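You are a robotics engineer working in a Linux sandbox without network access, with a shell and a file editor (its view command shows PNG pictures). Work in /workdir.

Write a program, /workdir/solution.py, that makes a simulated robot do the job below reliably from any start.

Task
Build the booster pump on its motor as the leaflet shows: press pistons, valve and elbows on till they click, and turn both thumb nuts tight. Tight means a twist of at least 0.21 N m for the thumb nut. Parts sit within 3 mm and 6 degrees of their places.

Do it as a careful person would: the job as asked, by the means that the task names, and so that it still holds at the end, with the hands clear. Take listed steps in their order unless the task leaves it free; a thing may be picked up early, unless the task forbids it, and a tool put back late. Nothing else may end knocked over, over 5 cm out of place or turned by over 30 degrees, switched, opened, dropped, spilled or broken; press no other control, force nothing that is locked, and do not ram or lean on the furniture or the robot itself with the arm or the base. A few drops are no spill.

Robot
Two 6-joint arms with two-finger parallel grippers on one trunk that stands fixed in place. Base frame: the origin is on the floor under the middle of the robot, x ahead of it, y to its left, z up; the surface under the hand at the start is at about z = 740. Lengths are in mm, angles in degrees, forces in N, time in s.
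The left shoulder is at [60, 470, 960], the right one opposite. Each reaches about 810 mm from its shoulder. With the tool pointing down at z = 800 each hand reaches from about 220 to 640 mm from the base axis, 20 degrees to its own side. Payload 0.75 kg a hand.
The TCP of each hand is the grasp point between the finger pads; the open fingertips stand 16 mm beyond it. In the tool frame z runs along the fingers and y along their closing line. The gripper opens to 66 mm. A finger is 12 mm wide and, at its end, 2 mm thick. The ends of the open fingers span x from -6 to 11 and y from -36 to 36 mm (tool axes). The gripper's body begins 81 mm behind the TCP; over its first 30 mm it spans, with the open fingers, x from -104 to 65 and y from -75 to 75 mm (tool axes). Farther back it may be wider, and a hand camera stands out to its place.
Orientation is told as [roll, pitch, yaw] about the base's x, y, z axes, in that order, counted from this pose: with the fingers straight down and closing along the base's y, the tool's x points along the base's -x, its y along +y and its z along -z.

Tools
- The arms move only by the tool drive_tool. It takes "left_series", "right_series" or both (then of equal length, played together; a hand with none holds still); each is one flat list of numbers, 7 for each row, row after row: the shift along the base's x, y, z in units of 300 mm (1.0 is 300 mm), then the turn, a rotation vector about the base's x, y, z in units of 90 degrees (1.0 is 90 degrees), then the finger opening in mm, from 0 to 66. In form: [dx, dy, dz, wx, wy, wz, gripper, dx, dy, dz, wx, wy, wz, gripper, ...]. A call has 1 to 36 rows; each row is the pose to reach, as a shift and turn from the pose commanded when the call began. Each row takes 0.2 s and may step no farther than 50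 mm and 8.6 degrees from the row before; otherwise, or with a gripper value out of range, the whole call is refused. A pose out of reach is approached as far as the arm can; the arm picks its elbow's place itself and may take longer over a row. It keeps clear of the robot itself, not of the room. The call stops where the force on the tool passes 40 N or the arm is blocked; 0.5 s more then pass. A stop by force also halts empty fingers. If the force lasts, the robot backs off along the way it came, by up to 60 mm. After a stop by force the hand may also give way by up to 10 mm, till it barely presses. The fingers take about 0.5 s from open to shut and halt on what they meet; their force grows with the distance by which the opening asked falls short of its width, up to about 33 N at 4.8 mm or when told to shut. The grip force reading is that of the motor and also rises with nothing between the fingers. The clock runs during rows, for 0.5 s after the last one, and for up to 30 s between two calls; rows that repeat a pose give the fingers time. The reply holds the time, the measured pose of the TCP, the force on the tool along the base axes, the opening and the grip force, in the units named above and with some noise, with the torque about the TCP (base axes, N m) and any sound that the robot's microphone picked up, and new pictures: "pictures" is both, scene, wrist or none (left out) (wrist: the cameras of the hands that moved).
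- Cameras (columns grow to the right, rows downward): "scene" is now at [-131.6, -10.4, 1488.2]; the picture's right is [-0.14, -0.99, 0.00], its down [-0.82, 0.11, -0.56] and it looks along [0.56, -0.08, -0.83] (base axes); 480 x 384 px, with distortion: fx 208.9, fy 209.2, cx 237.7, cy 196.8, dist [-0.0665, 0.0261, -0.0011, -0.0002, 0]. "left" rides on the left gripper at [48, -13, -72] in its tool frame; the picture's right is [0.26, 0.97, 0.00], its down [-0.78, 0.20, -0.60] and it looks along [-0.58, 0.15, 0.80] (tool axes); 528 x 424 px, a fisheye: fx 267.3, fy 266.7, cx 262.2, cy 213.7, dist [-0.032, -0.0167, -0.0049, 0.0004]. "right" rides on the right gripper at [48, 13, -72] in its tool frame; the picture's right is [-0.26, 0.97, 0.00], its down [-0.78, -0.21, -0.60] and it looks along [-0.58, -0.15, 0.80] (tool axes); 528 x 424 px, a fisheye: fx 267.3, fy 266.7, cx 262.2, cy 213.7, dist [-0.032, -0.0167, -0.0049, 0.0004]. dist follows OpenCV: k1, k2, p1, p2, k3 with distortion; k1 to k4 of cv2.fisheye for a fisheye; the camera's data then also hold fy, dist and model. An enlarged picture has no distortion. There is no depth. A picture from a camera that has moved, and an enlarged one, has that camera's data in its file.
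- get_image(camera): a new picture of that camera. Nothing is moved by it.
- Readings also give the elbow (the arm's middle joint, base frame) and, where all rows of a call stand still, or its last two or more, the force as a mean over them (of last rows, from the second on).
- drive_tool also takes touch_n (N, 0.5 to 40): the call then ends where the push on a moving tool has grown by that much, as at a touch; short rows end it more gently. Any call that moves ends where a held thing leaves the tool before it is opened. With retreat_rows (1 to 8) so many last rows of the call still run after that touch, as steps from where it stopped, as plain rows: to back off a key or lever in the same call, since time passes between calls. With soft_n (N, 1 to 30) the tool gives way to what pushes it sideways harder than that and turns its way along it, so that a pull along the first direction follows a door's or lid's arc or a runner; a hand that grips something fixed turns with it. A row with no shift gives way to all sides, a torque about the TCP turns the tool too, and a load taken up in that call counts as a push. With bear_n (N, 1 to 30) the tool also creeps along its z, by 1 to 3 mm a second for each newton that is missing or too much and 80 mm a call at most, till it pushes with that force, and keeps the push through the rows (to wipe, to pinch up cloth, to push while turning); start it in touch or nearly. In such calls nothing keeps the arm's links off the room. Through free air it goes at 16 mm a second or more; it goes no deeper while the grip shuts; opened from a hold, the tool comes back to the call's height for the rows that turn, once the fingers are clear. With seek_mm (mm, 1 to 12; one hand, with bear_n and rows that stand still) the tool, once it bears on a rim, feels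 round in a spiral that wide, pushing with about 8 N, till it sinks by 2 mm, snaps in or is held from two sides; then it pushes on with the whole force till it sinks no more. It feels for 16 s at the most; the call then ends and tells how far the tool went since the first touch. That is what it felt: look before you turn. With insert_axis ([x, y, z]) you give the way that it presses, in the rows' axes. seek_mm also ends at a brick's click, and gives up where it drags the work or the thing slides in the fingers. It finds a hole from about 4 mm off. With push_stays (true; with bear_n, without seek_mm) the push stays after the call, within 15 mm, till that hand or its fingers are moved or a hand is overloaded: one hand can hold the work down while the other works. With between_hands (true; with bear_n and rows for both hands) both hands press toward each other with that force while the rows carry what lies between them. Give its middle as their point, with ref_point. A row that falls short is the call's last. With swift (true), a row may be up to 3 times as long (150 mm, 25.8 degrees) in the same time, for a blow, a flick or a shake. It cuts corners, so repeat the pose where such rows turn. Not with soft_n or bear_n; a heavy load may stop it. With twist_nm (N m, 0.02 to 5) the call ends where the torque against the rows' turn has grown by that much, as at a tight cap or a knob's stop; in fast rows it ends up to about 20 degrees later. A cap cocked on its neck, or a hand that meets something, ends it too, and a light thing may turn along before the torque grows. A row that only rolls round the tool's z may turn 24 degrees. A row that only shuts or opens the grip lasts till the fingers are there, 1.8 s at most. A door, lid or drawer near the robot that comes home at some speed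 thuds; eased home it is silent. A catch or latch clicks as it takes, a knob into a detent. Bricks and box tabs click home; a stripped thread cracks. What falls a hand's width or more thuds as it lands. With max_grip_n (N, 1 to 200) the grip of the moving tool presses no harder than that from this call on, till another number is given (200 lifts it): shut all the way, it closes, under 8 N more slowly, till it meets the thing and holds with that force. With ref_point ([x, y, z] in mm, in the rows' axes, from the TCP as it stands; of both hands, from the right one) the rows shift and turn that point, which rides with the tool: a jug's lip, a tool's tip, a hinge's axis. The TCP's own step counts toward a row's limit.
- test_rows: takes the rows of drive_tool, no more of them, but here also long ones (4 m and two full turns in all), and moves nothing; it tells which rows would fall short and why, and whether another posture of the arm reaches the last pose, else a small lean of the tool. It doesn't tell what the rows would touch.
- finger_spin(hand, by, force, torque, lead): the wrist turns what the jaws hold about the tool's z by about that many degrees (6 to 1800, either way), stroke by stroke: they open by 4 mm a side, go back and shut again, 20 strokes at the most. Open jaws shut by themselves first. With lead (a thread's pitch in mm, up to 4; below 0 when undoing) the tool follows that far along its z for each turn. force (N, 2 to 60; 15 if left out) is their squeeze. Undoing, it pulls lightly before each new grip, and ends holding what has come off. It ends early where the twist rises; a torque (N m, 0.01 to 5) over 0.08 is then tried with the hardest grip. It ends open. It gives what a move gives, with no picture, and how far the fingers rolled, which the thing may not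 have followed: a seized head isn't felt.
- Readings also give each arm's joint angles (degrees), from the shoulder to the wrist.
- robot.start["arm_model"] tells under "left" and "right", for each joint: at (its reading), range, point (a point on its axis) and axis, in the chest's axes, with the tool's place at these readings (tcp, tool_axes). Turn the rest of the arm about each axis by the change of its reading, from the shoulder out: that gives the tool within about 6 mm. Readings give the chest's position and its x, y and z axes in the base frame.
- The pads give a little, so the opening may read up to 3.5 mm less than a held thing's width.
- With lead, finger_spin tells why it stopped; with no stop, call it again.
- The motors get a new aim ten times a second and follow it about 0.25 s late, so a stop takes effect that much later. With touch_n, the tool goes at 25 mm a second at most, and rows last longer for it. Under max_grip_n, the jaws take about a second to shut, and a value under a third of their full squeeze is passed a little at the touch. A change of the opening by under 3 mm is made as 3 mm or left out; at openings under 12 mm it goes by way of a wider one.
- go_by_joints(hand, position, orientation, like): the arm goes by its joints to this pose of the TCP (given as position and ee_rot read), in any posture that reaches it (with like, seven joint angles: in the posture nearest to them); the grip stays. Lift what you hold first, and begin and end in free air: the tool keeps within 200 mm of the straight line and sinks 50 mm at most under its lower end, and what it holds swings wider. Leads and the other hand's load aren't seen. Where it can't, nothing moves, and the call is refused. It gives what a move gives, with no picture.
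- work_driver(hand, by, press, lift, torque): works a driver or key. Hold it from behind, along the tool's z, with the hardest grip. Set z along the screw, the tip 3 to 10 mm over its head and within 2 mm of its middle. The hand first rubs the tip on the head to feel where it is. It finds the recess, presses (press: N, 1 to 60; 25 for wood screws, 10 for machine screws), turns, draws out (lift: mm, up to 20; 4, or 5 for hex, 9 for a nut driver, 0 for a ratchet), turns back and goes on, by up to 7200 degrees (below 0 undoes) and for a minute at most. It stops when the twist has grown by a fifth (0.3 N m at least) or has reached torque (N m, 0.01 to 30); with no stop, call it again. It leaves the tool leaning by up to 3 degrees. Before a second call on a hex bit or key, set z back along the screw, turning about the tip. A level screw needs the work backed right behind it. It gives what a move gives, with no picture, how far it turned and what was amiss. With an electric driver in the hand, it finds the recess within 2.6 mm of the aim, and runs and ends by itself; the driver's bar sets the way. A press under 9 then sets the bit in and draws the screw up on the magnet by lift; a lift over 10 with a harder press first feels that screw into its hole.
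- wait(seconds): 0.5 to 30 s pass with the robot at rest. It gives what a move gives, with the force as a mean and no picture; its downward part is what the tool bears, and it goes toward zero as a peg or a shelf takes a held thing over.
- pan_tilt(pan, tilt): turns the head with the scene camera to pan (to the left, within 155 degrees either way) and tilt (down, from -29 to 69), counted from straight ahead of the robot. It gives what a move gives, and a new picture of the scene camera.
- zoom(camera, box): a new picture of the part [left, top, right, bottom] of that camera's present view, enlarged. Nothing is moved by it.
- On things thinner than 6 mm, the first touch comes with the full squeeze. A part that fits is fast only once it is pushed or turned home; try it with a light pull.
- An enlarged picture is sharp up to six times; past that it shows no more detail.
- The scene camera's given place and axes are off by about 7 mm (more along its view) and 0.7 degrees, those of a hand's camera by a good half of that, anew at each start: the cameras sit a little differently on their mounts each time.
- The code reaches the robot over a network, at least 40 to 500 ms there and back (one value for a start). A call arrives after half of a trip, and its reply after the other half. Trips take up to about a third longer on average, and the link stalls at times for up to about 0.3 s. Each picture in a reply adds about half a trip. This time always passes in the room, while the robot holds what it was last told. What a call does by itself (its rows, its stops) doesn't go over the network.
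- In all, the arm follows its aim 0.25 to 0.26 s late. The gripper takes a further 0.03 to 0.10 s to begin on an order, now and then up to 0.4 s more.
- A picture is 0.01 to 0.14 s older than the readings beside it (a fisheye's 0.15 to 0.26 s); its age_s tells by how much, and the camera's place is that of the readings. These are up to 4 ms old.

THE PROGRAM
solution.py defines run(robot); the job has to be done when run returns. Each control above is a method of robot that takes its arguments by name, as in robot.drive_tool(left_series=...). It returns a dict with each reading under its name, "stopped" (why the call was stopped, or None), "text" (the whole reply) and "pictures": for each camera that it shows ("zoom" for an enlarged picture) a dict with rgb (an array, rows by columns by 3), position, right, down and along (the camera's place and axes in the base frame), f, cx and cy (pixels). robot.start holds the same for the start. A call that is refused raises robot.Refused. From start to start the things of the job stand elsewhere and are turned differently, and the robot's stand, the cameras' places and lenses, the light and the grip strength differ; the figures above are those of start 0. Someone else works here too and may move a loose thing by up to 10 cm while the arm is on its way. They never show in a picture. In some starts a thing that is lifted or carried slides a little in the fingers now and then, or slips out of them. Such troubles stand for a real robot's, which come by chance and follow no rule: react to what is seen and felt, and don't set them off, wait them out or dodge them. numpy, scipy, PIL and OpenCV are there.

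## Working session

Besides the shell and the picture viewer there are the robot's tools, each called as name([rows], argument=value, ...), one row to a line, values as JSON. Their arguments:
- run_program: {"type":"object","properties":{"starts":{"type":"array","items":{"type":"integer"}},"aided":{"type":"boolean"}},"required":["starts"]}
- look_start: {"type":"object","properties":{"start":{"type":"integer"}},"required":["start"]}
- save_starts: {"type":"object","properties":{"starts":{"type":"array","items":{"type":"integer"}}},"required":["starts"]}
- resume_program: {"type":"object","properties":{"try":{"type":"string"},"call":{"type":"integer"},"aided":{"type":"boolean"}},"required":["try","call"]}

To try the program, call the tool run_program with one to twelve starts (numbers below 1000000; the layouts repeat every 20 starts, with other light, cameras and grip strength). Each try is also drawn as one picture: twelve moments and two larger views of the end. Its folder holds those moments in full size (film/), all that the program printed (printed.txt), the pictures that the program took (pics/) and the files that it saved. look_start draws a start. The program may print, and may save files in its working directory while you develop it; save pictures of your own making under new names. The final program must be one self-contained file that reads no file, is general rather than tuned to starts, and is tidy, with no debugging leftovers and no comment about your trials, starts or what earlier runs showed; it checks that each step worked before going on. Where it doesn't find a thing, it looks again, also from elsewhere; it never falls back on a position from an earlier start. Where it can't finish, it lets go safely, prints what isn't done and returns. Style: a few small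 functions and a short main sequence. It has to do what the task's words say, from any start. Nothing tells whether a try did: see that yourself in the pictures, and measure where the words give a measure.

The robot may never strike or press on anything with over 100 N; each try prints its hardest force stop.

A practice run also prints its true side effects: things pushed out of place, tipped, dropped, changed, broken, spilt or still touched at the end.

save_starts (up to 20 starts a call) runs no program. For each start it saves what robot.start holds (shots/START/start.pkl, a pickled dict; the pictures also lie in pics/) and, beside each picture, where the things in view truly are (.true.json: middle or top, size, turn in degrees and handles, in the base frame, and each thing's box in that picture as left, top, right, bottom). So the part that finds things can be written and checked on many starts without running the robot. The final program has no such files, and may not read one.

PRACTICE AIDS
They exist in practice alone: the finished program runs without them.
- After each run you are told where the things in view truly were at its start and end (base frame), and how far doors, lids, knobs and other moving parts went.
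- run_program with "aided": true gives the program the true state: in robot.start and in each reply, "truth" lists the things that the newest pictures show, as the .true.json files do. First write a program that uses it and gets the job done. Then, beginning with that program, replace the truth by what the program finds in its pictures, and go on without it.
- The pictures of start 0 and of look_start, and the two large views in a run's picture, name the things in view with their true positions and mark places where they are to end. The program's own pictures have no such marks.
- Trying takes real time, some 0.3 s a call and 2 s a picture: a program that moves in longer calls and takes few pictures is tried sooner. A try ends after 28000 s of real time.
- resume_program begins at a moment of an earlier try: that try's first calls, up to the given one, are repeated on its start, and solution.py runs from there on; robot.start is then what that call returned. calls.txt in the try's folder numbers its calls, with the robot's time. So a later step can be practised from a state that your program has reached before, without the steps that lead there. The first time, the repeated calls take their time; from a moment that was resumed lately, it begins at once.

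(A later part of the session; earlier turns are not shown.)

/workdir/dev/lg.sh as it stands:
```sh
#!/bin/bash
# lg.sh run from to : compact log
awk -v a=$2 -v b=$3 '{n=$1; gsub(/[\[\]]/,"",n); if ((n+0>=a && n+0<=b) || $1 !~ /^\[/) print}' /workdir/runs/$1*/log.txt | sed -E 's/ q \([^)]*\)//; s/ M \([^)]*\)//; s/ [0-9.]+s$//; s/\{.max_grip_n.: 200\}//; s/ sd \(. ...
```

```bash
cd /workdir; cat src/j_nuts.py; cat dev/ed.py; cat dev/hooks.py | head -150
```

```text
# ---------------------------------------------------------------- turning the nuts

NUT_SEAT, THREAD, PITCH = 58, 6.6, 1
NUT_OPEN, NUT_GRIP_Z, LIGHT_GRIP = 42, 4, 6
TIGHT = .32


def sweep(rig, arm, nut, lean):
    """The longest clockwise run of headings over which the fingers can hold a nut."""
    grip, points, low = grip_pose(0, lean, NUT_GRIP_Z), obstacles(rig, nut), moved(rig.motor.T, [*nut.local[:2, 3], NUT_SEAT])
    headings = arm.linkage.heading(low) + np.arange(150, -151, -7.5)
    runs = itertools.groupby(headings, lambda heading: cost(arm, at(*low, heading) @ grip, THREAD, NUT_OPEN, points) < 9)
    return max((list(run) for free, run in runs if free), key=len, default=[])


def check_nut(rig, arm, nut):
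    """Looks where a nut is now; the motor may have shifted under it."""
    nut.loosen(spread((0, 0, .3), (0, 0, 8)))
    for shift in (.3, 3):
        rig.motor.loosen(spread((shift, shift, 0), (0, 0, .7 * shift)))
        picture = arm.camera.picture(moved(nut.T, corners_of((0, 0, 0), (24, 24, 14))))
        if rig.locate(picture, arm.camera, nut):
            rig.locate(picture, arm.camera, next(part for part in rig.parts if part.kind is HEAD))
            return
    raise Trouble("the thumb nut is not where it was")


def plan_turning(rig, nut):
    """The arm, its grip and the headings of a stroke: long strokes count, and a small lean."""
    sweeps = [(arm, lean, sweep(rig, arm, nut, lean)) for arm, lean in itertools.product(rig.arms, np.arange(0, 56, 5))]
    _, arm, lean, headings = least((lean / 3.5 - min(len(run), 28) - 99 * (len(run) > 8), arm, lean, run) for arm, lean, run in sweeps)
    if len(headings) < 5:
        raise Trouble("no hand has room to turn the thumb nut")
    return arm, grip_pose(0, lean, NUT_GRIP_Z), np.array(headings)


def around_nut(nut, grip, heading, rise=0):
    return at(*nut.T[:3, 3] + [0, 0, rise], heading) @ grip


def arc(arm, nut, grip, headings, rise):
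    return [arm.joints_for(arm.fingers, around_nut(nut, grip, heading, rise)) for heading in headings]


def turn_lightly(arm, nut, grip, headings):
    """One stroke with a grip that slips once the nut is down; it keeps the fingers level with the nut."""
    arm.grip(0, LIGHT_GRIP)
    rise = -1
    for stations in np.array_split(headings[1:], 1 + len(headings) // 10):
        if not arm.follow(arc(arm, nut, grip, stations, rise), free=False):
            return
        rise -= np.clip(.8 * (arm.fingers.T - around_nut(nut, grip, stations[-1]))[2, 3], -2, 2)


def turn_firmly(arm, nut, grip, headings, idle):
    """One stroke in small steps with the full grip; tells whether the twist grew enough over that of a running nut."""
    arm.grip(0)
    for joints in arc(arm, nut, grip, np.arange(headings[0], headings[-1], -3)[1:], -.5):
        if not arm.follow([joints], free=False):
            return False
        if arm.twist > TIGHT + max(idle, .05):
            return True
    return False


def turn_back(rig, arm, nut, grip, headings):
    """Opens the fingers, goes back to the beginning of a stroke and looks at the nut."""
    arm.grip(NUT_OPEN)
    turned = (headings[0] - yaw_of(arm.fingers.T @ inv(grip)) + 30) % 360 - 30
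    arm.move(arc(arm, nut, grip, headings[headings >= headings[0] - max(turned, 0)][::-1], 1))
    check_nut(rig, arm, nut)
    arm.settle(arm.fingers, around_nut(nut, grip, headings[0]), 1.5, 3)


def tighten(rig, nut):
    """Runs a nut down lightly till it sinks no more, then turns it on firmly till it is tight."""
    arm, grip, headings = plan_turning(rig, nut)
    check_motor(rig, rig.other(arm))
    park(rig, rig.other(arm))
    travel(rig, arm, arm.fingers, around_nut(nut, grip, headings[0], 25), NUT_OPEN)
    check_nut(rig, arm, nut)
    arm.settle(arm.fingers, around_nut(nut, grip, headings[0], 16), 2.5)
    arm.go(arm.fingers, around_nut(nut, grip, headings[0], 3))
    arm.settle(arm.fingers, around_nut(nut, grip, headings[0]), 1.5, 3)
    turns = np.ptp(headings) / 360
    heights, twists, lately = [nut.local[2, 3]], [], int(np.ceil(.7 / turns))
    while len(heights) <= lately or heights[-1] > NUT_SEAT + 2.5 or heights[-1 - lately] - heights[-1] > .3 * PITCH:
        if len(heights) * turns * PITCH > 2 * THREAD:
            raise Trouble("the thumb nut does not run down")
        turn_lightly(arm, nut, grip, headings)
        twists.append(arm.twist)
        nut.local = nut.local @ at(z=-min(.8 * PITCH * turns, heights[-1] - NUT_SEAT))
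        turn_back(rig, arm, nut, grip, headings)
        heights.append(nut.local[2, 3])
    for _ in range(int(np.ceil(3 / turns))):
        if turn_firmly(arm, nut, grip, headings, np.median(twists)):
            return let_go(arm, NUT_OPEN)
        turn_back(rig, arm, nut, grip, headings)
    raise Trouble("the thumb nut does not get tight")
import glob
def path(f): return '/workdir/'+f if '/' in f else glob.glob(f'/workdir/src/{f}*.py')[0]
def sub(f,a,b,n=1):
    f=path(f);s=open(f).read();assert a in s,(f,a);assert n==0 or s.count(a)==n,(f,a,s.count(a));open(f,'w').write(s.replace(a,b))
def between(f,a,b,new):
    f=path(f);s=open(f).read();i=s.index(a);j=s.index(b,i+1) if b else len(s);open(f,'w').write(s[:i]+new+s[j:])

# ================= dev hooks
import pickle, time, traceback, os, sys, io
np.set_printoptions(precision=2, suppress=True, linewidth=250)
CFG = dict(stop=99, resume=None, draw=True)
#CFG
_S = dict(calls=0, pic=None, n=0, clock=0, t0=time.time())
_log = open('log.txt', 'w', buffering=1)
_fits = open('fits.pkl', 'wb')
def LOG(*a): print(f"[{_S['calls']}]", *a, file=_log)
def F(v, p=1): return '(' + ' '.join(f'{x:.{p}f}' for x in np.ravel(v)) + ')'
class Rec:
    def __init__(s, robot): s.r = robot; s.start = robot.start; s.Refused = robot.Refused; s.f = open('replies.pkl', 'wb'); s.dump('start', {}, robot.start)
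    def dump(s, name, kw, o):
        o2 = dict(o); o2['pictures'] = {k: {**p, 'rgb': cv2.imencode('.png', np.asarray(p['rgb']), [cv2.IMWRITE_PNG_COMPRESSION, 1])[1]} for k, p in (o.get('pictures') or {}).items()}
        pickle.dump((name, kw, o2), s.f); s.f.flush()
    def __getattr__(s, name):
        def f(**kw):
            o = getattr(s.r, name)(**kw); _S['calls'] += 1; _S['clock'] = o.get('clock', _S['clock']); s.dump(name, kw, o)
            if o.get('truth'): _S['truth'] = o['truth']
            if o.get('stopped'): LOG('STOPPED', o['stopped'])
            for k in o:
                if any(w in k for w in ('sound', 'reach', 'heard', 'short', 'micro')): LOG('KEY', k, o[k])
            for l in o['text'].split('\n'):
                if any(w in l for w in ('click', 'thud', 'crack', 'slid', 'left the')): LOG('TEXT', l)
            return o
        return f
def wrap_(owner, name, before=None, after=None):
    g = owner if isinstance(owner, dict) else None
    if g is not None and name not in g: return
    if g is None and not hasattr(owner, name): return
    orig = g[name] if g is not None else getattr(owner, name)
    def f(*a, **k):
        b = before(*a, **k) if before else None
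        r = orig(*a, **k)
        if after: after(r, b, *a, **k)
        return r
    if g is not None: g[name] = f
    else: setattr(owner, name, f)
def nm(t): return t.kind.name if hasattr(t, 'kind') else type(t).__name__
def _flush():
    if _S['pic'] is not None and CFG['draw']: cv2.imwrite(f"fit_{_S['picn']:04d}.jpg", _S['im'][..., ::-1], [cv2.IMWRITE_JPEG_QUALITY, 88])
def _overlay(pic, solids, T, others):
    if pic is not _S['pic']: _S['pic'] = pic; _S['picn'] = getattr(pic, 'number', _S['calls']); _S['im'] = pic.image.clip(0, 255).astype(np.uint8)
    P, t = pic.outline(solids, T, others)
    if len(P):
        uv, n = pic.project(P, t, T); close = max(1, .2 * pic.f / T[2, 3]); d, g = pic.nearest_edges(uv, n, 2 * close)
        for u, ok in zip(uv, (g > 0) & (abs(d) < close)): cv2.circle(_S['im'], tuple((u * 16).astype(int).tolist()), 16, (0, 255, 0) if ok else (255, 0, 0), -1, cv2.LINE_AA, 4)
    _flush(); return len(P)
wrap_(Picture, '__init__', after=lambda r, b, s, *a, **k: setattr(s, 'number', _S['calls']))
wrap_(Picture, 'fit', after=lambda r, b, s, solids, T, cov, others=(): _S.update(fit=(r, solids, T, cov, others)))
def _loc(r, b, rig, pic, cam, thing, *a, **k):
    if 'fit' not in _S: return
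    fit, solids, T, cov, others = _S.pop('fit'); n = _overlay(pic, solids, fit.T, others)
    if r and hasattr(thing, 'kind'): _P(_fits).dump((pic.number, thing.kind, fit.T, fit.share, others)); _fits.flush()
    d = untwist(inv(T) @ fit.T); d[:3] = thing.T[:3, :3] @ d[:3]
    LOG(f"  fit p{pic.number} {cam.name:5} {nm(thing):13} {'ok ' if r else 'BAD'} sh {fit.share:.2f} me {fit.merit:.2f} n {n} d", F(d), 'sd', F(np.sqrt(np.diag(cov))), f'{time.time() - b:.1f}s')
wrap_(Rig, 'locate', before=lambda *a, **k: time.time(), after=_loc)
def _line(r, b, arm, frame, T, *a, **k): _S['aim'] = (frame, T)
wrap_(Arm, 'nudge', before=lambda arm, frame, T, *a: _line(0, 0, arm, frame, T)); wrap_(Arm, 'line_to', after=_line); wrap_(Arm, 'swing_to', after=_line)
def _send(r, b, arm, aims, **k):
    s = ''
    if _S.get('aim'):
        fr, T = _S.pop('aim'); s = f"{nm(fr)} to {F(T[:3, 3])} err {F((fr.T - T)[:3, 3])} rot {F(untwist(fr.T @ inv(T))[3:])}"
    else: s = f"tips {F(arm.fingers.T[:3, 3])}"
    LOG(f"{arm.side[0].upper()} t{_S['clock']:.0f} n{len(aims)}", s, 'F', F(arm.force), 'M', arm.twist, f'g {arm.fingers.opening}', 'q', F(arm.joints.read, 0), k or '')
wrap_(Arm, 'send', after=_send)
G = globals()
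wrap_(G, 'plan_leg', after=lambda r, b, rig, part, *a, **k: LOG('plan', r[1] and r[1].side, nm(part), f'{r[0]:.1f}', '' if r[2] is None else f'lean {180 - tilt_of(r[2]):.0f} heading {yaw_of(r[2] @ DOWN):.0f}'))
wrap_(G, 'height_over_seat', after=lambda r, b, rig, arm, part, support, seat: LOG('SEAT', nm(part), r if r is None else F(untwist(inv(seat) @ part.local))))
wrap_(G, 'is_guided', after=lambda r, b, rig, arm, part, support, goal, entry: LOG('GUIDED', r, nm(part), F(untwist(inv(goal) @ part.T) - [0, 0, entry, 0, 0, 0])))
wrap_(G, 'put_on', after=lambda r, b, *a: LOG('felt', r))
wrap_(G, 'check_nut', after=lambda r, b, rig, arm, nut: LOG('nut', F(nut.local[:3, 3]), F(yaw_of(nut.local) % (360 / 14)), 'motor', F(untwist(rig.motor.T))))
wrap_(G, 'turn_firmly', after=lambda r, b, arm, nut, grip, headings, idle: LOG('FIRM', r, arm.twist, 'idle', idle))
wrap_(G, 'adopt', after=lambda r, b, rig, pic, cam, part, T: LOG('found', cam.name, nm(part), F(part.T[:3, 3], 0), F(yaw_of(part.T), 0)))
wrap_(Picture, 'painted', after=lambda r, b, s, paint, T, others=(): others and LOG('paint', f'{r:.2f}'))
_print = print
def print(*a, **k):
    if 'file' not in k: _print(f"[{_S['calls']}] PRINT", *a, file=_log)
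    _print(*a, **k)
wrap_(G, 'calibrate', after=lambda r, b, rig, arm: LOG('offsets', F(arm.joints.offsets, 2), 'label', rig.label, 'motor', F(untwist(rig.motor.T), 1)))
for _n in 'enter slide pick bring_over line_up let_go press measure put_down push_home tighten stand_back find'.split():
    wrap_(G, _n, before=lambda *a, _n=_n, **k: LOG('--', _n) if _n != 'travel' else None)
class _P(pickle.Pickler):
    def persistent_id(s, o):
        if isinstance(o, Rec): return 'robot'
        if isinstance(o, Kind): return 'K' + o.name
        if isinstance(o, type) and G.get(o.__name__) is o and o.__module__ == Rig.__module__: return 'C' + o.__name__
        if isinstance(o, list):
            for k in G.values():
                if isinstance(k, Kind) and k.solids is o: return 'S' + k.name
class _U(pickle.Unpickler):
    def persistent_load(s, i):
        if i == 'robot': return s.robot
        if i[0] == 'C': return G[i[1:]]
        k = next(k for k in G.values() if isinstance(k, Kind) and k.name == i[1:]); return k if i[0] == 'K' else k.solids
def checkpoint(rig, i):
    with open(f'state_{i}.pkl', 'wb') as f: _P(f).dump((rig, _S['calls']))
    LOG(f'==== checkpoint {i} real {time.time() - _S["t0"]:.0f}s')
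    for p in rig.parts:
        if p.parent is not None or p is rig.motor: LOG('     ', nm(p), F(untwist(inv(rig.motor.T) @ p.T if p is not rig.motor else p.T)))
def run(robot):
    robot = Rec(robot)
    try:
        if CFG['resume']:
            u = _U(open(f"/workdir/runs/{CFG['resume'][0]}/state_{CFG['resume'][1]}.pkl", 'rb')); u.robot = robot; rig, _S['calls'] = u.load(); first = CFG['resume'][1]
        else:
            rig = Rig(robot); first = 0
            if not persist(rig, get_ready): return
        _S['rig'] = rig
        if 'pre' in G: pre(rig)
        STEPS = leaflet(180 * (rig.label < 0))
        for i in range(min(first, len(STEPS)), len(STEPS) + 1):
            checkpoint(rig, i)
            if i >= min(CFG['stop'], len(STEPS)): break
            LOG('==== step', i, STEPS[i][0].name, f"t{_S['clock']:.0f}")
            if not do_step(rig, *STEPS[i]): print('FAILED at step', i, STEPS[i][0].name); break
        if 'extra' in G: extra(rig)
        persist(rig, stand_back)
    except Exception as e:
        LOG(traceback.format_exc()); print('EXC', repr(e)[:300])
```

```bash
cd /workdir; dev/lg.sh 039_start46 200 240 135 | grep -v "motor  "
```

```text
[200] L t266 diaphragm to (515.8 -36.4 923.7) err (-0.6 0.9 -2.6) rot (0.4 0.3 -0.0) F (2.5 -3.5 -0.6) M 0.02 g 54.0 
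[201] L t267 diaphragm to (515.8 -36.4 918.6) err (-0.6 0.9 2.3) rot (0.4 0.3 -0.0) F (-4.5 4.7 -0.9) M 0.01 g 54.0 
[202] L t268 diaphragm to (515.8 -36.4 918.4) err (0.3 -0.4 3.1) rot (0.2 0.3 -0.0) F (-6.8 8.9 1.5) M -0.03 g 54.0 
[203] L t268 diaphragm to (515.8 -36.4 919.0) err (0.3 -0.5 -1.8) rot (0.3 0.3 -0.1) F (-2.0 0.9 3.9) M -0.03 g 54.0 
[203] -- measure
[205]   fit p204 left  diaphragm     ok  sh 0.71 me 0.70 n 261 d (-0.1 0.1 -0.0 0.2 4.4 -0.3)
[205]   fit p205 right diaphragm     ok  sh 0.80 me 0.80 n 57 d (-0.1 0.1 0.0 -0.1 0.1 -0.0)
[205] GUIDED True diaphragm (0.5 -0.4 -7.5 -0.0 5.0 -0.3)
[205] -- slide
[206] L t270 diaphragm to (515.9 -36.4 907.4) err (0.2 0.1 5.4) rot (-0.1 0.4 0.1) F (-4.6 4.0 8.6) M 0.13 g 54.0 
[206] -- press
[207] L t271 tips (519.5 -38.9 911.6) F (-6.6 8.6 3.0) M 0.03 g 54.0 
[208] L t272 tips (519.4 -38.7 911.5) F (-0.7 1.7 7.5) M 0.01 g 54.0 
[209] L t273 tips (519.6 -38.6 911.4) F (-1.7 1.3 14.9) M 0.17 g 54.0 
[210] L t273 tips (519.4 -38.6 911.3) F (-4.1 4.6 10.3) M 0.02 g 54.0 
[211] L t274 tips (519.1 -38.4 910.2) F (-0.5 1.9 -0.9) M -0.02 g 54.0 
[211] -- line_up
[212] L t276 diaphragm to (515.9 -36.4 939.9) err (-5.8 4.5 -24.8) rot (1.9 2.6 -0.1) F (-5.1 6.6 -18.9) M -0.03 g 53.8 
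[213] L t276 diaphragm to (515.9 -36.4 939.9) err (0.4 -0.6 -13.3) rot (0.5 0.5 -0.3) F (-0.8 1.2 -16.9) M -0.04 g 53.8 
[214] L t277 diaphragm to (515.9 -36.4 939.9) err (0.7 -1.2 -13.4) rot (0.3 0.3 -0.4) F (11.7 -14.2 -13.6) M 0.0 g 53.8 
[215] L t278 diaphragm to (515.9 -36.4 939.9) err (-1.3 -0.0 -12.2) rot (0.9 0.6 0.2) F (7.7 -9.6 -16.6) M -0.03 g 53.8 
[216] L t279 diaphragm to (515.9 -36.4 939.9) err (-1.6 -0.0 -12.0) rot (1.0 0.6 0.3) F (11.5 -14.3 -18.0) M -0.03 g 53.8 
[216] -- measure
[218]   fit p217 left  diaphragm     BAD sh 0.26 me 0.25 n 273 d (-0.1 -0.1 0.2 1.7 1.6 -1.9)
[218]   fit p218 right diaphragm     BAD sh 0.19 me 0.18 n 78 d (-0.2 -0.4 -0.5 0.6 -0.8 -0.2)
[219]   fit p219 left  diaphragm     BAD sh 0.36 me 0.34 n 272 d (-0.6 0.3 -1.0 1.8 3.1 -4.4)
[220]   fit p220 left  diaphragm     BAD sh 0.55 me 0.49 n 251 d (-11.6 3.6 4.5 2.1 22.4 1.3)
[220] PRINT Trouble: the diaphragm is not to be seen in the fingers.
[220] -- stand_back
[221] L t282 diaphragm to (516.2 -37.1 958.7) err (-4.3 3.4 -0.4) rot (0.6 1.0 -0.0) F (-2.5 2.7 -26.7) M -0.01 g 53.8 
[222] R t286 Fingers to (380.0 -470.0 990.0) err (-1.2 -1.7 4.0) rot (-0.1 -0.4 -0.2) F (2.8 0.0 0.2) M 0.02 g 65.8 
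[222] -- put_down
[223]   fit p223 left  diaphragm     BAD sh 0.39 me 0.35 n 282 d (-8.1 5.4 -7.1 -4.5 14.9 6.0)
[224]   fit p224 left  diaphragm     BAD sh 0.46 me 0.42 n 290 d (-7.1 12.9 -1.7 -15.5 22.1 -7.7)
[225] STOPPED stopped in row 9 (left hand): the arm was blocked; the commanded pose is now the measured one
[225] L t289 diaphragm to (590.7 53.8 944.9) err (-11.9 -22.7 -13.6) rot (2.1 1.3 2.3) F (4.2 -4.7 -4.8) M 0.06 g 53.8 
[225] PRINT Trouble: the left arm was stopped.
[225] -- stand_back
[226] L t291 diaphragm to (578.8 31.1 961.3) err (7.9 6.4 27.6) rot (0.3 -3.0 1.1) F (-8.6 6.7 -25.0) M 0.05 g 53.8 
[226] -- put_down
[227]   fit p227 left  diaphragm     ok  sh 0.76 me 0.73 n 287 d (-3.4 1.6 -8.2 -5.9 27.9 3.0)
[227] PRINT Trouble: there is no place to put the diaphragm down.
[227] -- stand_back
[228] KEY left hand out of reach, approached as far as the arm can row 2 (row 2: the arm is stretched; short by 3.0 mm and 0.0 degrees)
[228] L t292 diaphragm to (586.4 36.0 1009.6) err (-1.5 -2.6 -11.5) rot (-0.1 -0.2 -0.2) F (-3.7 3.9 -24.5) M 0.02 g 53.8 
[228] PRINT Trouble: the left arm was stopped.
[228] -- stand_back
[229] KEY left hand out of reach, approached as far as the arm can row 2 (row 2: the arm is stretched; short by 28.0 mm and 3.0 degrees
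[229] L t293 diaphragm to (584.9 33.4 1028.1) err (1.6 -3.1 -27.6) rot (-0.9 -0.7 -0.1) F (5.2 -4.6 -24.5) M 0.01 g 53.8 
[229] PRINT Trouble: the left arm was stopped.
[229] -- bring_over
[230]   fit p230 left  diaphragm     ok  sh 0.74 me 0.72 n 284 d (1.6 -1.8 0.9 1.6 -0.1 0.1)
[230] PRINT Trouble: the diaphragm sits too far askew in the fingers.
[230] -- stand_back
[231] KEY left hand out of reach, approached as far as the arm can row 1 (row 1: the arm is stretched; short by 11.0 mm and 1.0 degrees
[231] L t294 diaphragm to (588.1 28.1 1030.5) err (-1.2 -1.5 -30.3) rot (0.0 -0.1 0.1) F (2.9 -2.8 -27.0) M -0.02 g 53.8 
[231] PRINT Trouble: the left arm was stopped.
[231] -- stand_back
[232] STOPPED stopped in row 2 (left hand): the arm was blocked; the commanded pose is now the measured one
[232] KEY left hand out of reach, approached as far as the arm can row 1 (row 1: the arm is stretched; short by 19.0 mm and 2.0 degrees
[232] L t296 diaphragm to (586.9 26.6 1030.1) err (-1.0 4.5 -85.6) rot (3.8 3.7 0.0) F (-1.3 0.1 -24.4) M 0.01 g 53.2 
[232] PRINT Trouble: the left arm was stopped.
[232] -- stand_back
[233] KEY left hand out of reach, approached as far as the arm can row 2 (row 2: the arm is stretched; short by 20.0 mm and 2.0 degrees
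[233] L t296 diaphragm to (585.9 31.1 974.6) err (0.3 -5.1 -10.7) rot (-1.4 -1.3 -0.4) F (-0.7 0.5 -24.8) M 0.1 g 53.2 
[233] PRINT Trouble: the left arm was stopped.
[233] -- stand_back
[234] KEY left hand out of reach, approached as far as the arm can row 1 (row 1: the arm is stretched; short by 10.0 mm and 1.0 degrees
[234] L t297 diaphragm to (586.2 26.0 993.9) err (-0.7 -1.9 -29.7) rot (-0.3 0.0 -0.4) F (-0.3 -1.1 -26.4) M 0.05 g 53.2 
[234] PRINT Trouble: the left arm was stopped.
[234] -- bring_over
[235]   fit p235 left  diaphragm     ok  sh 0.78 me 0.74 n 278 d (-1.8 -1.2 0.8 -4.8 -1.2 4.9)
[235] PRINT Trouble: the diaphragm sits too far askew in the fingers.
[235] -- stand_back
[236] KEY left hand out of reach, approached as far as the arm can row 1 (row 1: the arm is stretched; short by 10.0 mm and 1.0 degrees
[236] L t298 diaphragm to (583.3 22.6 995.4) err (1.9 -1.1 -29.0) rot (-0.5 -0.5 0.3) F (2.3 -3.3 -27.3) M 0.04 g 53.2 
[236] PRINT Trouble: the left arm was stopped.
[236] -- stand_back
[237] STOPPED stopped in row 2 (left hand): the arm was blocked; the commanded pose is now the measured one
[237] KEY left hand out of reach, approached as far as the arm can row 1 (row 1: the arm is stretched; short by 17.0 mm and 2.0 degrees
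[237] L t299 diaphragm to (585.2 21.5 996.4) err (-7.4 0.6 -65.8) rot (3.0 2.8 -0.5) F (-4.9 3.4 -19.7) M -0.08 g 53.2 
[237] PRINT Trouble: the left arm was stopped.
[237] -- stand_back
[238] KEY left hand out of reach, approached as far as the arm can row 2 (row 2: the arm is stretched; short by 29.0 mm and 3.0 degrees
[238] L t300 diaphragm to (577.8 22.0 960.6) err (2.5 0.5 -21.9) rot (-0.4 -0.6 0.2) F (-1.9 1.2 -24.2) M -0.01 g 53.2 
[238] PRINT Trouble: the left arm was stopped.
[238] -- stand_back
[239] KEY left hand out of reach, approached as far as the arm can row 1 (row 1: the arm is stretched; short by 10.0 mm and 1.0 degrees
[239] L t301 diaphragm to (580.3 22.5 968.7) err (0.5 -1.1 -29.4) rot (-0.3 -0.1 -0.1) F (0.3 -0.3 -25.3) M -0.01 g 53.2 
[239] PRINT Trouble: the left arm was stopped.
[239] -- bring_over
[240]   fit p240 left  diaphragm     ok  sh 0.75 me 0.73 n 277 d (-1.2 0.0 -1.0 -2.4 0.4 0.9)
[240] PRINT Trouble: the diaphragm sits too far askew in the fingers.
[240] -- stand_back
```

```bash
cd /workdir; grep -h GUIDED runs/03[79]_*/log.txt | grep -E "housing|diaph|plate \(|gasket|head" | grep -v wobble | sed -E 's/[()]//g' | awk '{n=NF; z=$(n-3); ty=$(n-1); if(ty<0)ty=-ty; printf "%s %s z %.1f hi %.1f | ", $3, $(n-6), z, z+42*sin(ty*3.1416/180)} END{print ""}'; cat src/a_geometry.py | grep -nE "^def |^class |^[A-Z]+ ="
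```

```text
True housing z -6.1 hi -5.7 | True diaphragm z -6.7 hi -6.4 | True plate z -4.9 hi -4.2 | True gasket z -8.5 hi -8.4 | True head z -5.5 hi -5.2 | True housing z -9.1 hi -8.4 | True diaphragm z -5.6 hi -5.4 | True plate z -5.5 hi -4.9 | True gasket z -5.6 hi -5.6 | True gasket z -7.6 hi -6.6 | True head z -8.0 hi -7.4 | True housing z -8.0 hi -7.3 | True diaphragm z -7.3 hi -6.9 | True plate z -8.7 hi -8.5 | True gasket z -6.5 hi -6.3 | True head z -5.6 hi -4.9 | True housing z -5.8 hi -5.1 | True housing z -5.6 hi -5.0 | True diaphragm z -4.8 hi -4.3 | True housing z -6.0 hi -5.5 | True diaphragm z -5.5 hi -5.3 | True diaphragm z -5.3 hi -5.1 | True diaphragm z -5.3 hi -5.0 | True diaphragm z -6.0 hi -5.2 | True diaphragm z -5.0 hi -4.3 | True diaphragm z -6.9 hi -6.2 | False diaphragm z 0.3 hi 0.4 | False diaphragm z 0.4 hi 0.7 | False diaphragm z 0.3 hi 0.4 | False diaphragm z 0.2 hi 0.3 | False diaphragm z 0.5 hi 1.0 | False diaphragm z 0.2 hi 0.5 | False diaphragm z 0.9 hi 1.0 | False diaphragm z 0.8 hi 1.0 | False diaphragm z 0.6 hi 0.7 | False diaphragm z 0.1 hi 0.3 | False diaphragm z 0.3 hi 0.7 | False diaphragm z -0.0 hi 0.7 | True housing z -4.7 hi -4.4 | True diaphragm z -5.9 hi -5.4 | True diaphragm z -7.5 hi -3.8 | True housing z -7.2 hi -6.2 | False diaphragm z -0.6 hi -0.6 | False diaphragm z -0.5 hi -0.1 | False diaphragm z -0.9 hi -0.7 | False diaphragm z -0.6 hi -0.4 | False diaphragm z -0.9 hi -0.5 | False diaphragm z -1.1 hi -0.7 | True diaphragm z -5.1 hi -4.5 | 
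18:class Trouble(Exception):
24:def pose(rotation, position):
30:def at(x=0, y=0, z=0, yaw=0):
35:def pitched(angle):
40:def rolled(angle):
45:def twist(v):
50:def untwist(T):
54:def small(T):
59:def carried(T):
65:def moved(T, points):
69:def yaw_of(T):
73:def tilt_of(T):
77:def wrap(angle, period=360):
81:def least(entries, default=None):
86:def corners_of(middle, half):
90:def grid(middle, half, step):
95:def compass(step):
102:class Solid:
122:class Hull(Solid):
135:class Prism(Solid):
175:def rounded(discs):
182:def rod(radius, low, high, shown="tbs", x=0, y=0, **more):
186:def ring(radius, z, x=0, y=0, **more):
190:def box(xs, ys, zs):
```

```bash
cd /workdir; sed -n 643,680p runs/039_start52/log.txt | cut -c1-220; grep -nE "PRINT|STOPPED" runs/039_start21/log.txt | sed -n 8,40p | cut -c1-160
```

```text
[424] STOPPED stopped in row 2 (right hand): the held thing left the tool; the commanded pose is now the measured one
[424] TEXT stopped in row 2 (right hand): the held thing left the tool; the commanded pose is now the measured one
[424] PRINT Trouble: the diaphragm slipped out of the fingers.
[424] -- stand_back
[424] -- let_go
[425] R t632 n2 diaphragm to (522.1 -74.0 909.5) err (0.3 -1.9 -5.9) rot (-0.5 0.5 -0.2) F (-1.1 -0.2 -0.7) M -0.01 g 10.1 q (44 42 54 -9 63 27) {'max_grip_n': 200}
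[426] R t634 n4 Fingers to (529.2 -68.2 937.4) err (1.2 -0.2 4.5) rot (-0.3 -0.1 -0.3) F (-3.4 -3.3 -1.8) M 0.0 g 10.1 q (44 42 47 -8 69 26) 
[427] L t639 n21 Fingers to (380.0 470.0 990.0) err (0.5 2.4 5.2) rot (0.2 -0.7 0.6) F (3.7 0.6 1.1) M -0.02 g 64.6 q (-2 -13 115 1 71 4) 
[428] R t644 n22 Fingers to (380.0 -470.0 990.0) err (2.3 3.5 7.6) rot (0.6 -0.6 0.2) F (3.2 -0.3 1.0) M -0.02 g 66.0 q (1 -13 114 1 67 -0) 
[428] -- find
[446] R t661 n7 Fingers to (401.7 -369.2 993.2) err (-2.4 -3.5 -2.8) rot (-0.2 0.4 -0.1) F (-2.7 -0.3 -1.1) M -0.01 g 66.0 q (17 -3 104 0 73 3) 
[456] R t671 n12 Fingers to (413.0 -170.5 993.2) err (1.2 0.5 -3.7) rot (0.1 0.3 -0.2) F (-2.7 -3.4 -1.5) M 0.0 g 66.0 q (41 18 77 1 79 3) 
[466] R t682 n16 Fingers to (380.0 -470.0 990.0) err (1.5 2.3 5.3) rot (-0.2 -0.3 0.5) F (3.3 -0.1 1.0) M -0.02 g 66.0 q (1 -13 114 1 67 0) 
[467] L t686 n13 Fingers to (395.0 250.8 999.5) err (-1.8 2.3 -3.2) rot (0.3 0.3 0.5) F (-1.5 1.2 -1.7) M -0.03 g 64.6 q (32 5 93 1 80 7) 
[477] L t696 n14 Fingers to (411.3 42.7 999.5) err (-2.5 -4.3 -4.9) rot (0.1 -0.0 0.3) F (-4.7 6.5 -2.9) M 0.02 g 64.6 q (50 43 34 1 101 6) 
[487] L t709 n22 Fingers to (380.0 470.0 990.0) err (1.7 2.9 7.8) rot (0.2 -0.3 -0.8) F (4.1 -0.3 0.5) M -0.03 g 64.6 q (-2 -13 114 2 72 2) 
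[488] KEY left hand out of reach, approached as far as the arm can row 21 (row 21: the arm is stretched; short by 17.0 mm and 2.0 degrees)
[488] L t714 n25 Fingers to (389.9 54.2 1275.2) err (26.2 34.9 -37.3) rot (1.6 2.3 5.3) F (-1.2 1.7 -1.4) M -0.04 g 64.6 q (46 28 15 0 105 5) 
[488] PRINT Trouble: the left arm was stopped.
[488] -- stand_back
[489] L t719 n23 Fingers to (380.0 470.0 990.0) err (-2.5 -0.6 -4.3) rot (0.8 -0.1 -0.1) F (3.8 -0.6 1.1) M 0.0 g 64.6 q (-1 -13 116 1 70 4) 
[491] L t726 n26 Fingers to (389.9 54.2 1275.2) err (-6.1 7.9 -26.7) rot (0.4 0.5 0.5) F (-1.5 2.1 -1.3) M 0.0 g 64.6 q (51 27 15 -0 103 5) 
[492] L t731 n19 Fingers to (389.9 54.2 1021.8) err (3.5 -3.1 6.8) rot (-0.1 -0.2 0.1) F (-0.1 -0.6 2.0) M 0.0 g 64.6 q (51 9 90 -1 46 7) 
[493]   fit p493 left  motor         ok  sh 0.73 me 0.73 n 461 d (0.2 0.2 0.0 -0.1 -0.0 -0.1) sd (1.0 0.9 0.8 0.2 0.2 0.2) 0.2s
[494] KEY right hand out of reach, approached as far as the arm can row 20 (row 20: the arm is stretched; short by 10.0 mm and 1.0 degrees)
[494] R t736 n26 Fingers to (384.3 -174.8 1414.1) err (22.8 -46.0 -116.1) rot (-2.5 3.2 -6.5) F (-2.2 -2.0 -4.9) M -0.01 g 66.0 q (37 15 20 -1 109 1) 
[494] PRINT Trouble: the right arm was stopped.
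[494] -- stand_back
[494] -- let_go
[495] L t738 n2 tips (393.1 51.0 1026.6) F (-0.3 -0.1 1.7) M 0.01 g 64.6 q (51 9 90 -1 46 7) {'max_grip_n': 200}
[496] L t739 n4 Fingers to (393.1 51.0 1056.6) err (-1.8 -1.9 -8.5) rot (0.6 0.7 -0.4) F (-0.1 0.5 -1.7) M -0.03 g 64.6 q (51 9 85 -0 51 6) 
[497] L t744 n22 Fingers to (391.3 49.1 1322.2) err (-24.2 33.0 -58.0) rot (0.6 0.3 0.0) F (2.9 -3.6 2.6) M 0.01 g 64.6 q (51 23 18 0 106 4) 
[498] L t750 n24 Fingers to (380.0 470.0 990.0) err (16.0 2.2 18.9) rot (0.2 -0.4 0.2) F (3.6 0.2 2.0) M -0.01 g 64.6 q (-2 -11 109 2 74 3) 
[499] R t755 n22 Fingers to (380.0 -470.0 990.0) err (-6.4 -2.3 -6.8) rot (-0.4 0.4 -0.0) F (1.9 0.0 0.1) M 0.03 g 66.0 q (0 -14 117 0 66 -0) 
[499] PRINT FAILED at step 3 diaphragm
[499] -- stand_back
369:[274] PRINT Trouble: the left arm was stopped.
378:[283] PRINT Trouble: the right arm was stopped.
405:[303] PRINT Trouble: the diaphragm is not on the pump.
409:[305] PRINT FAILED at step 3 diaphragm
```

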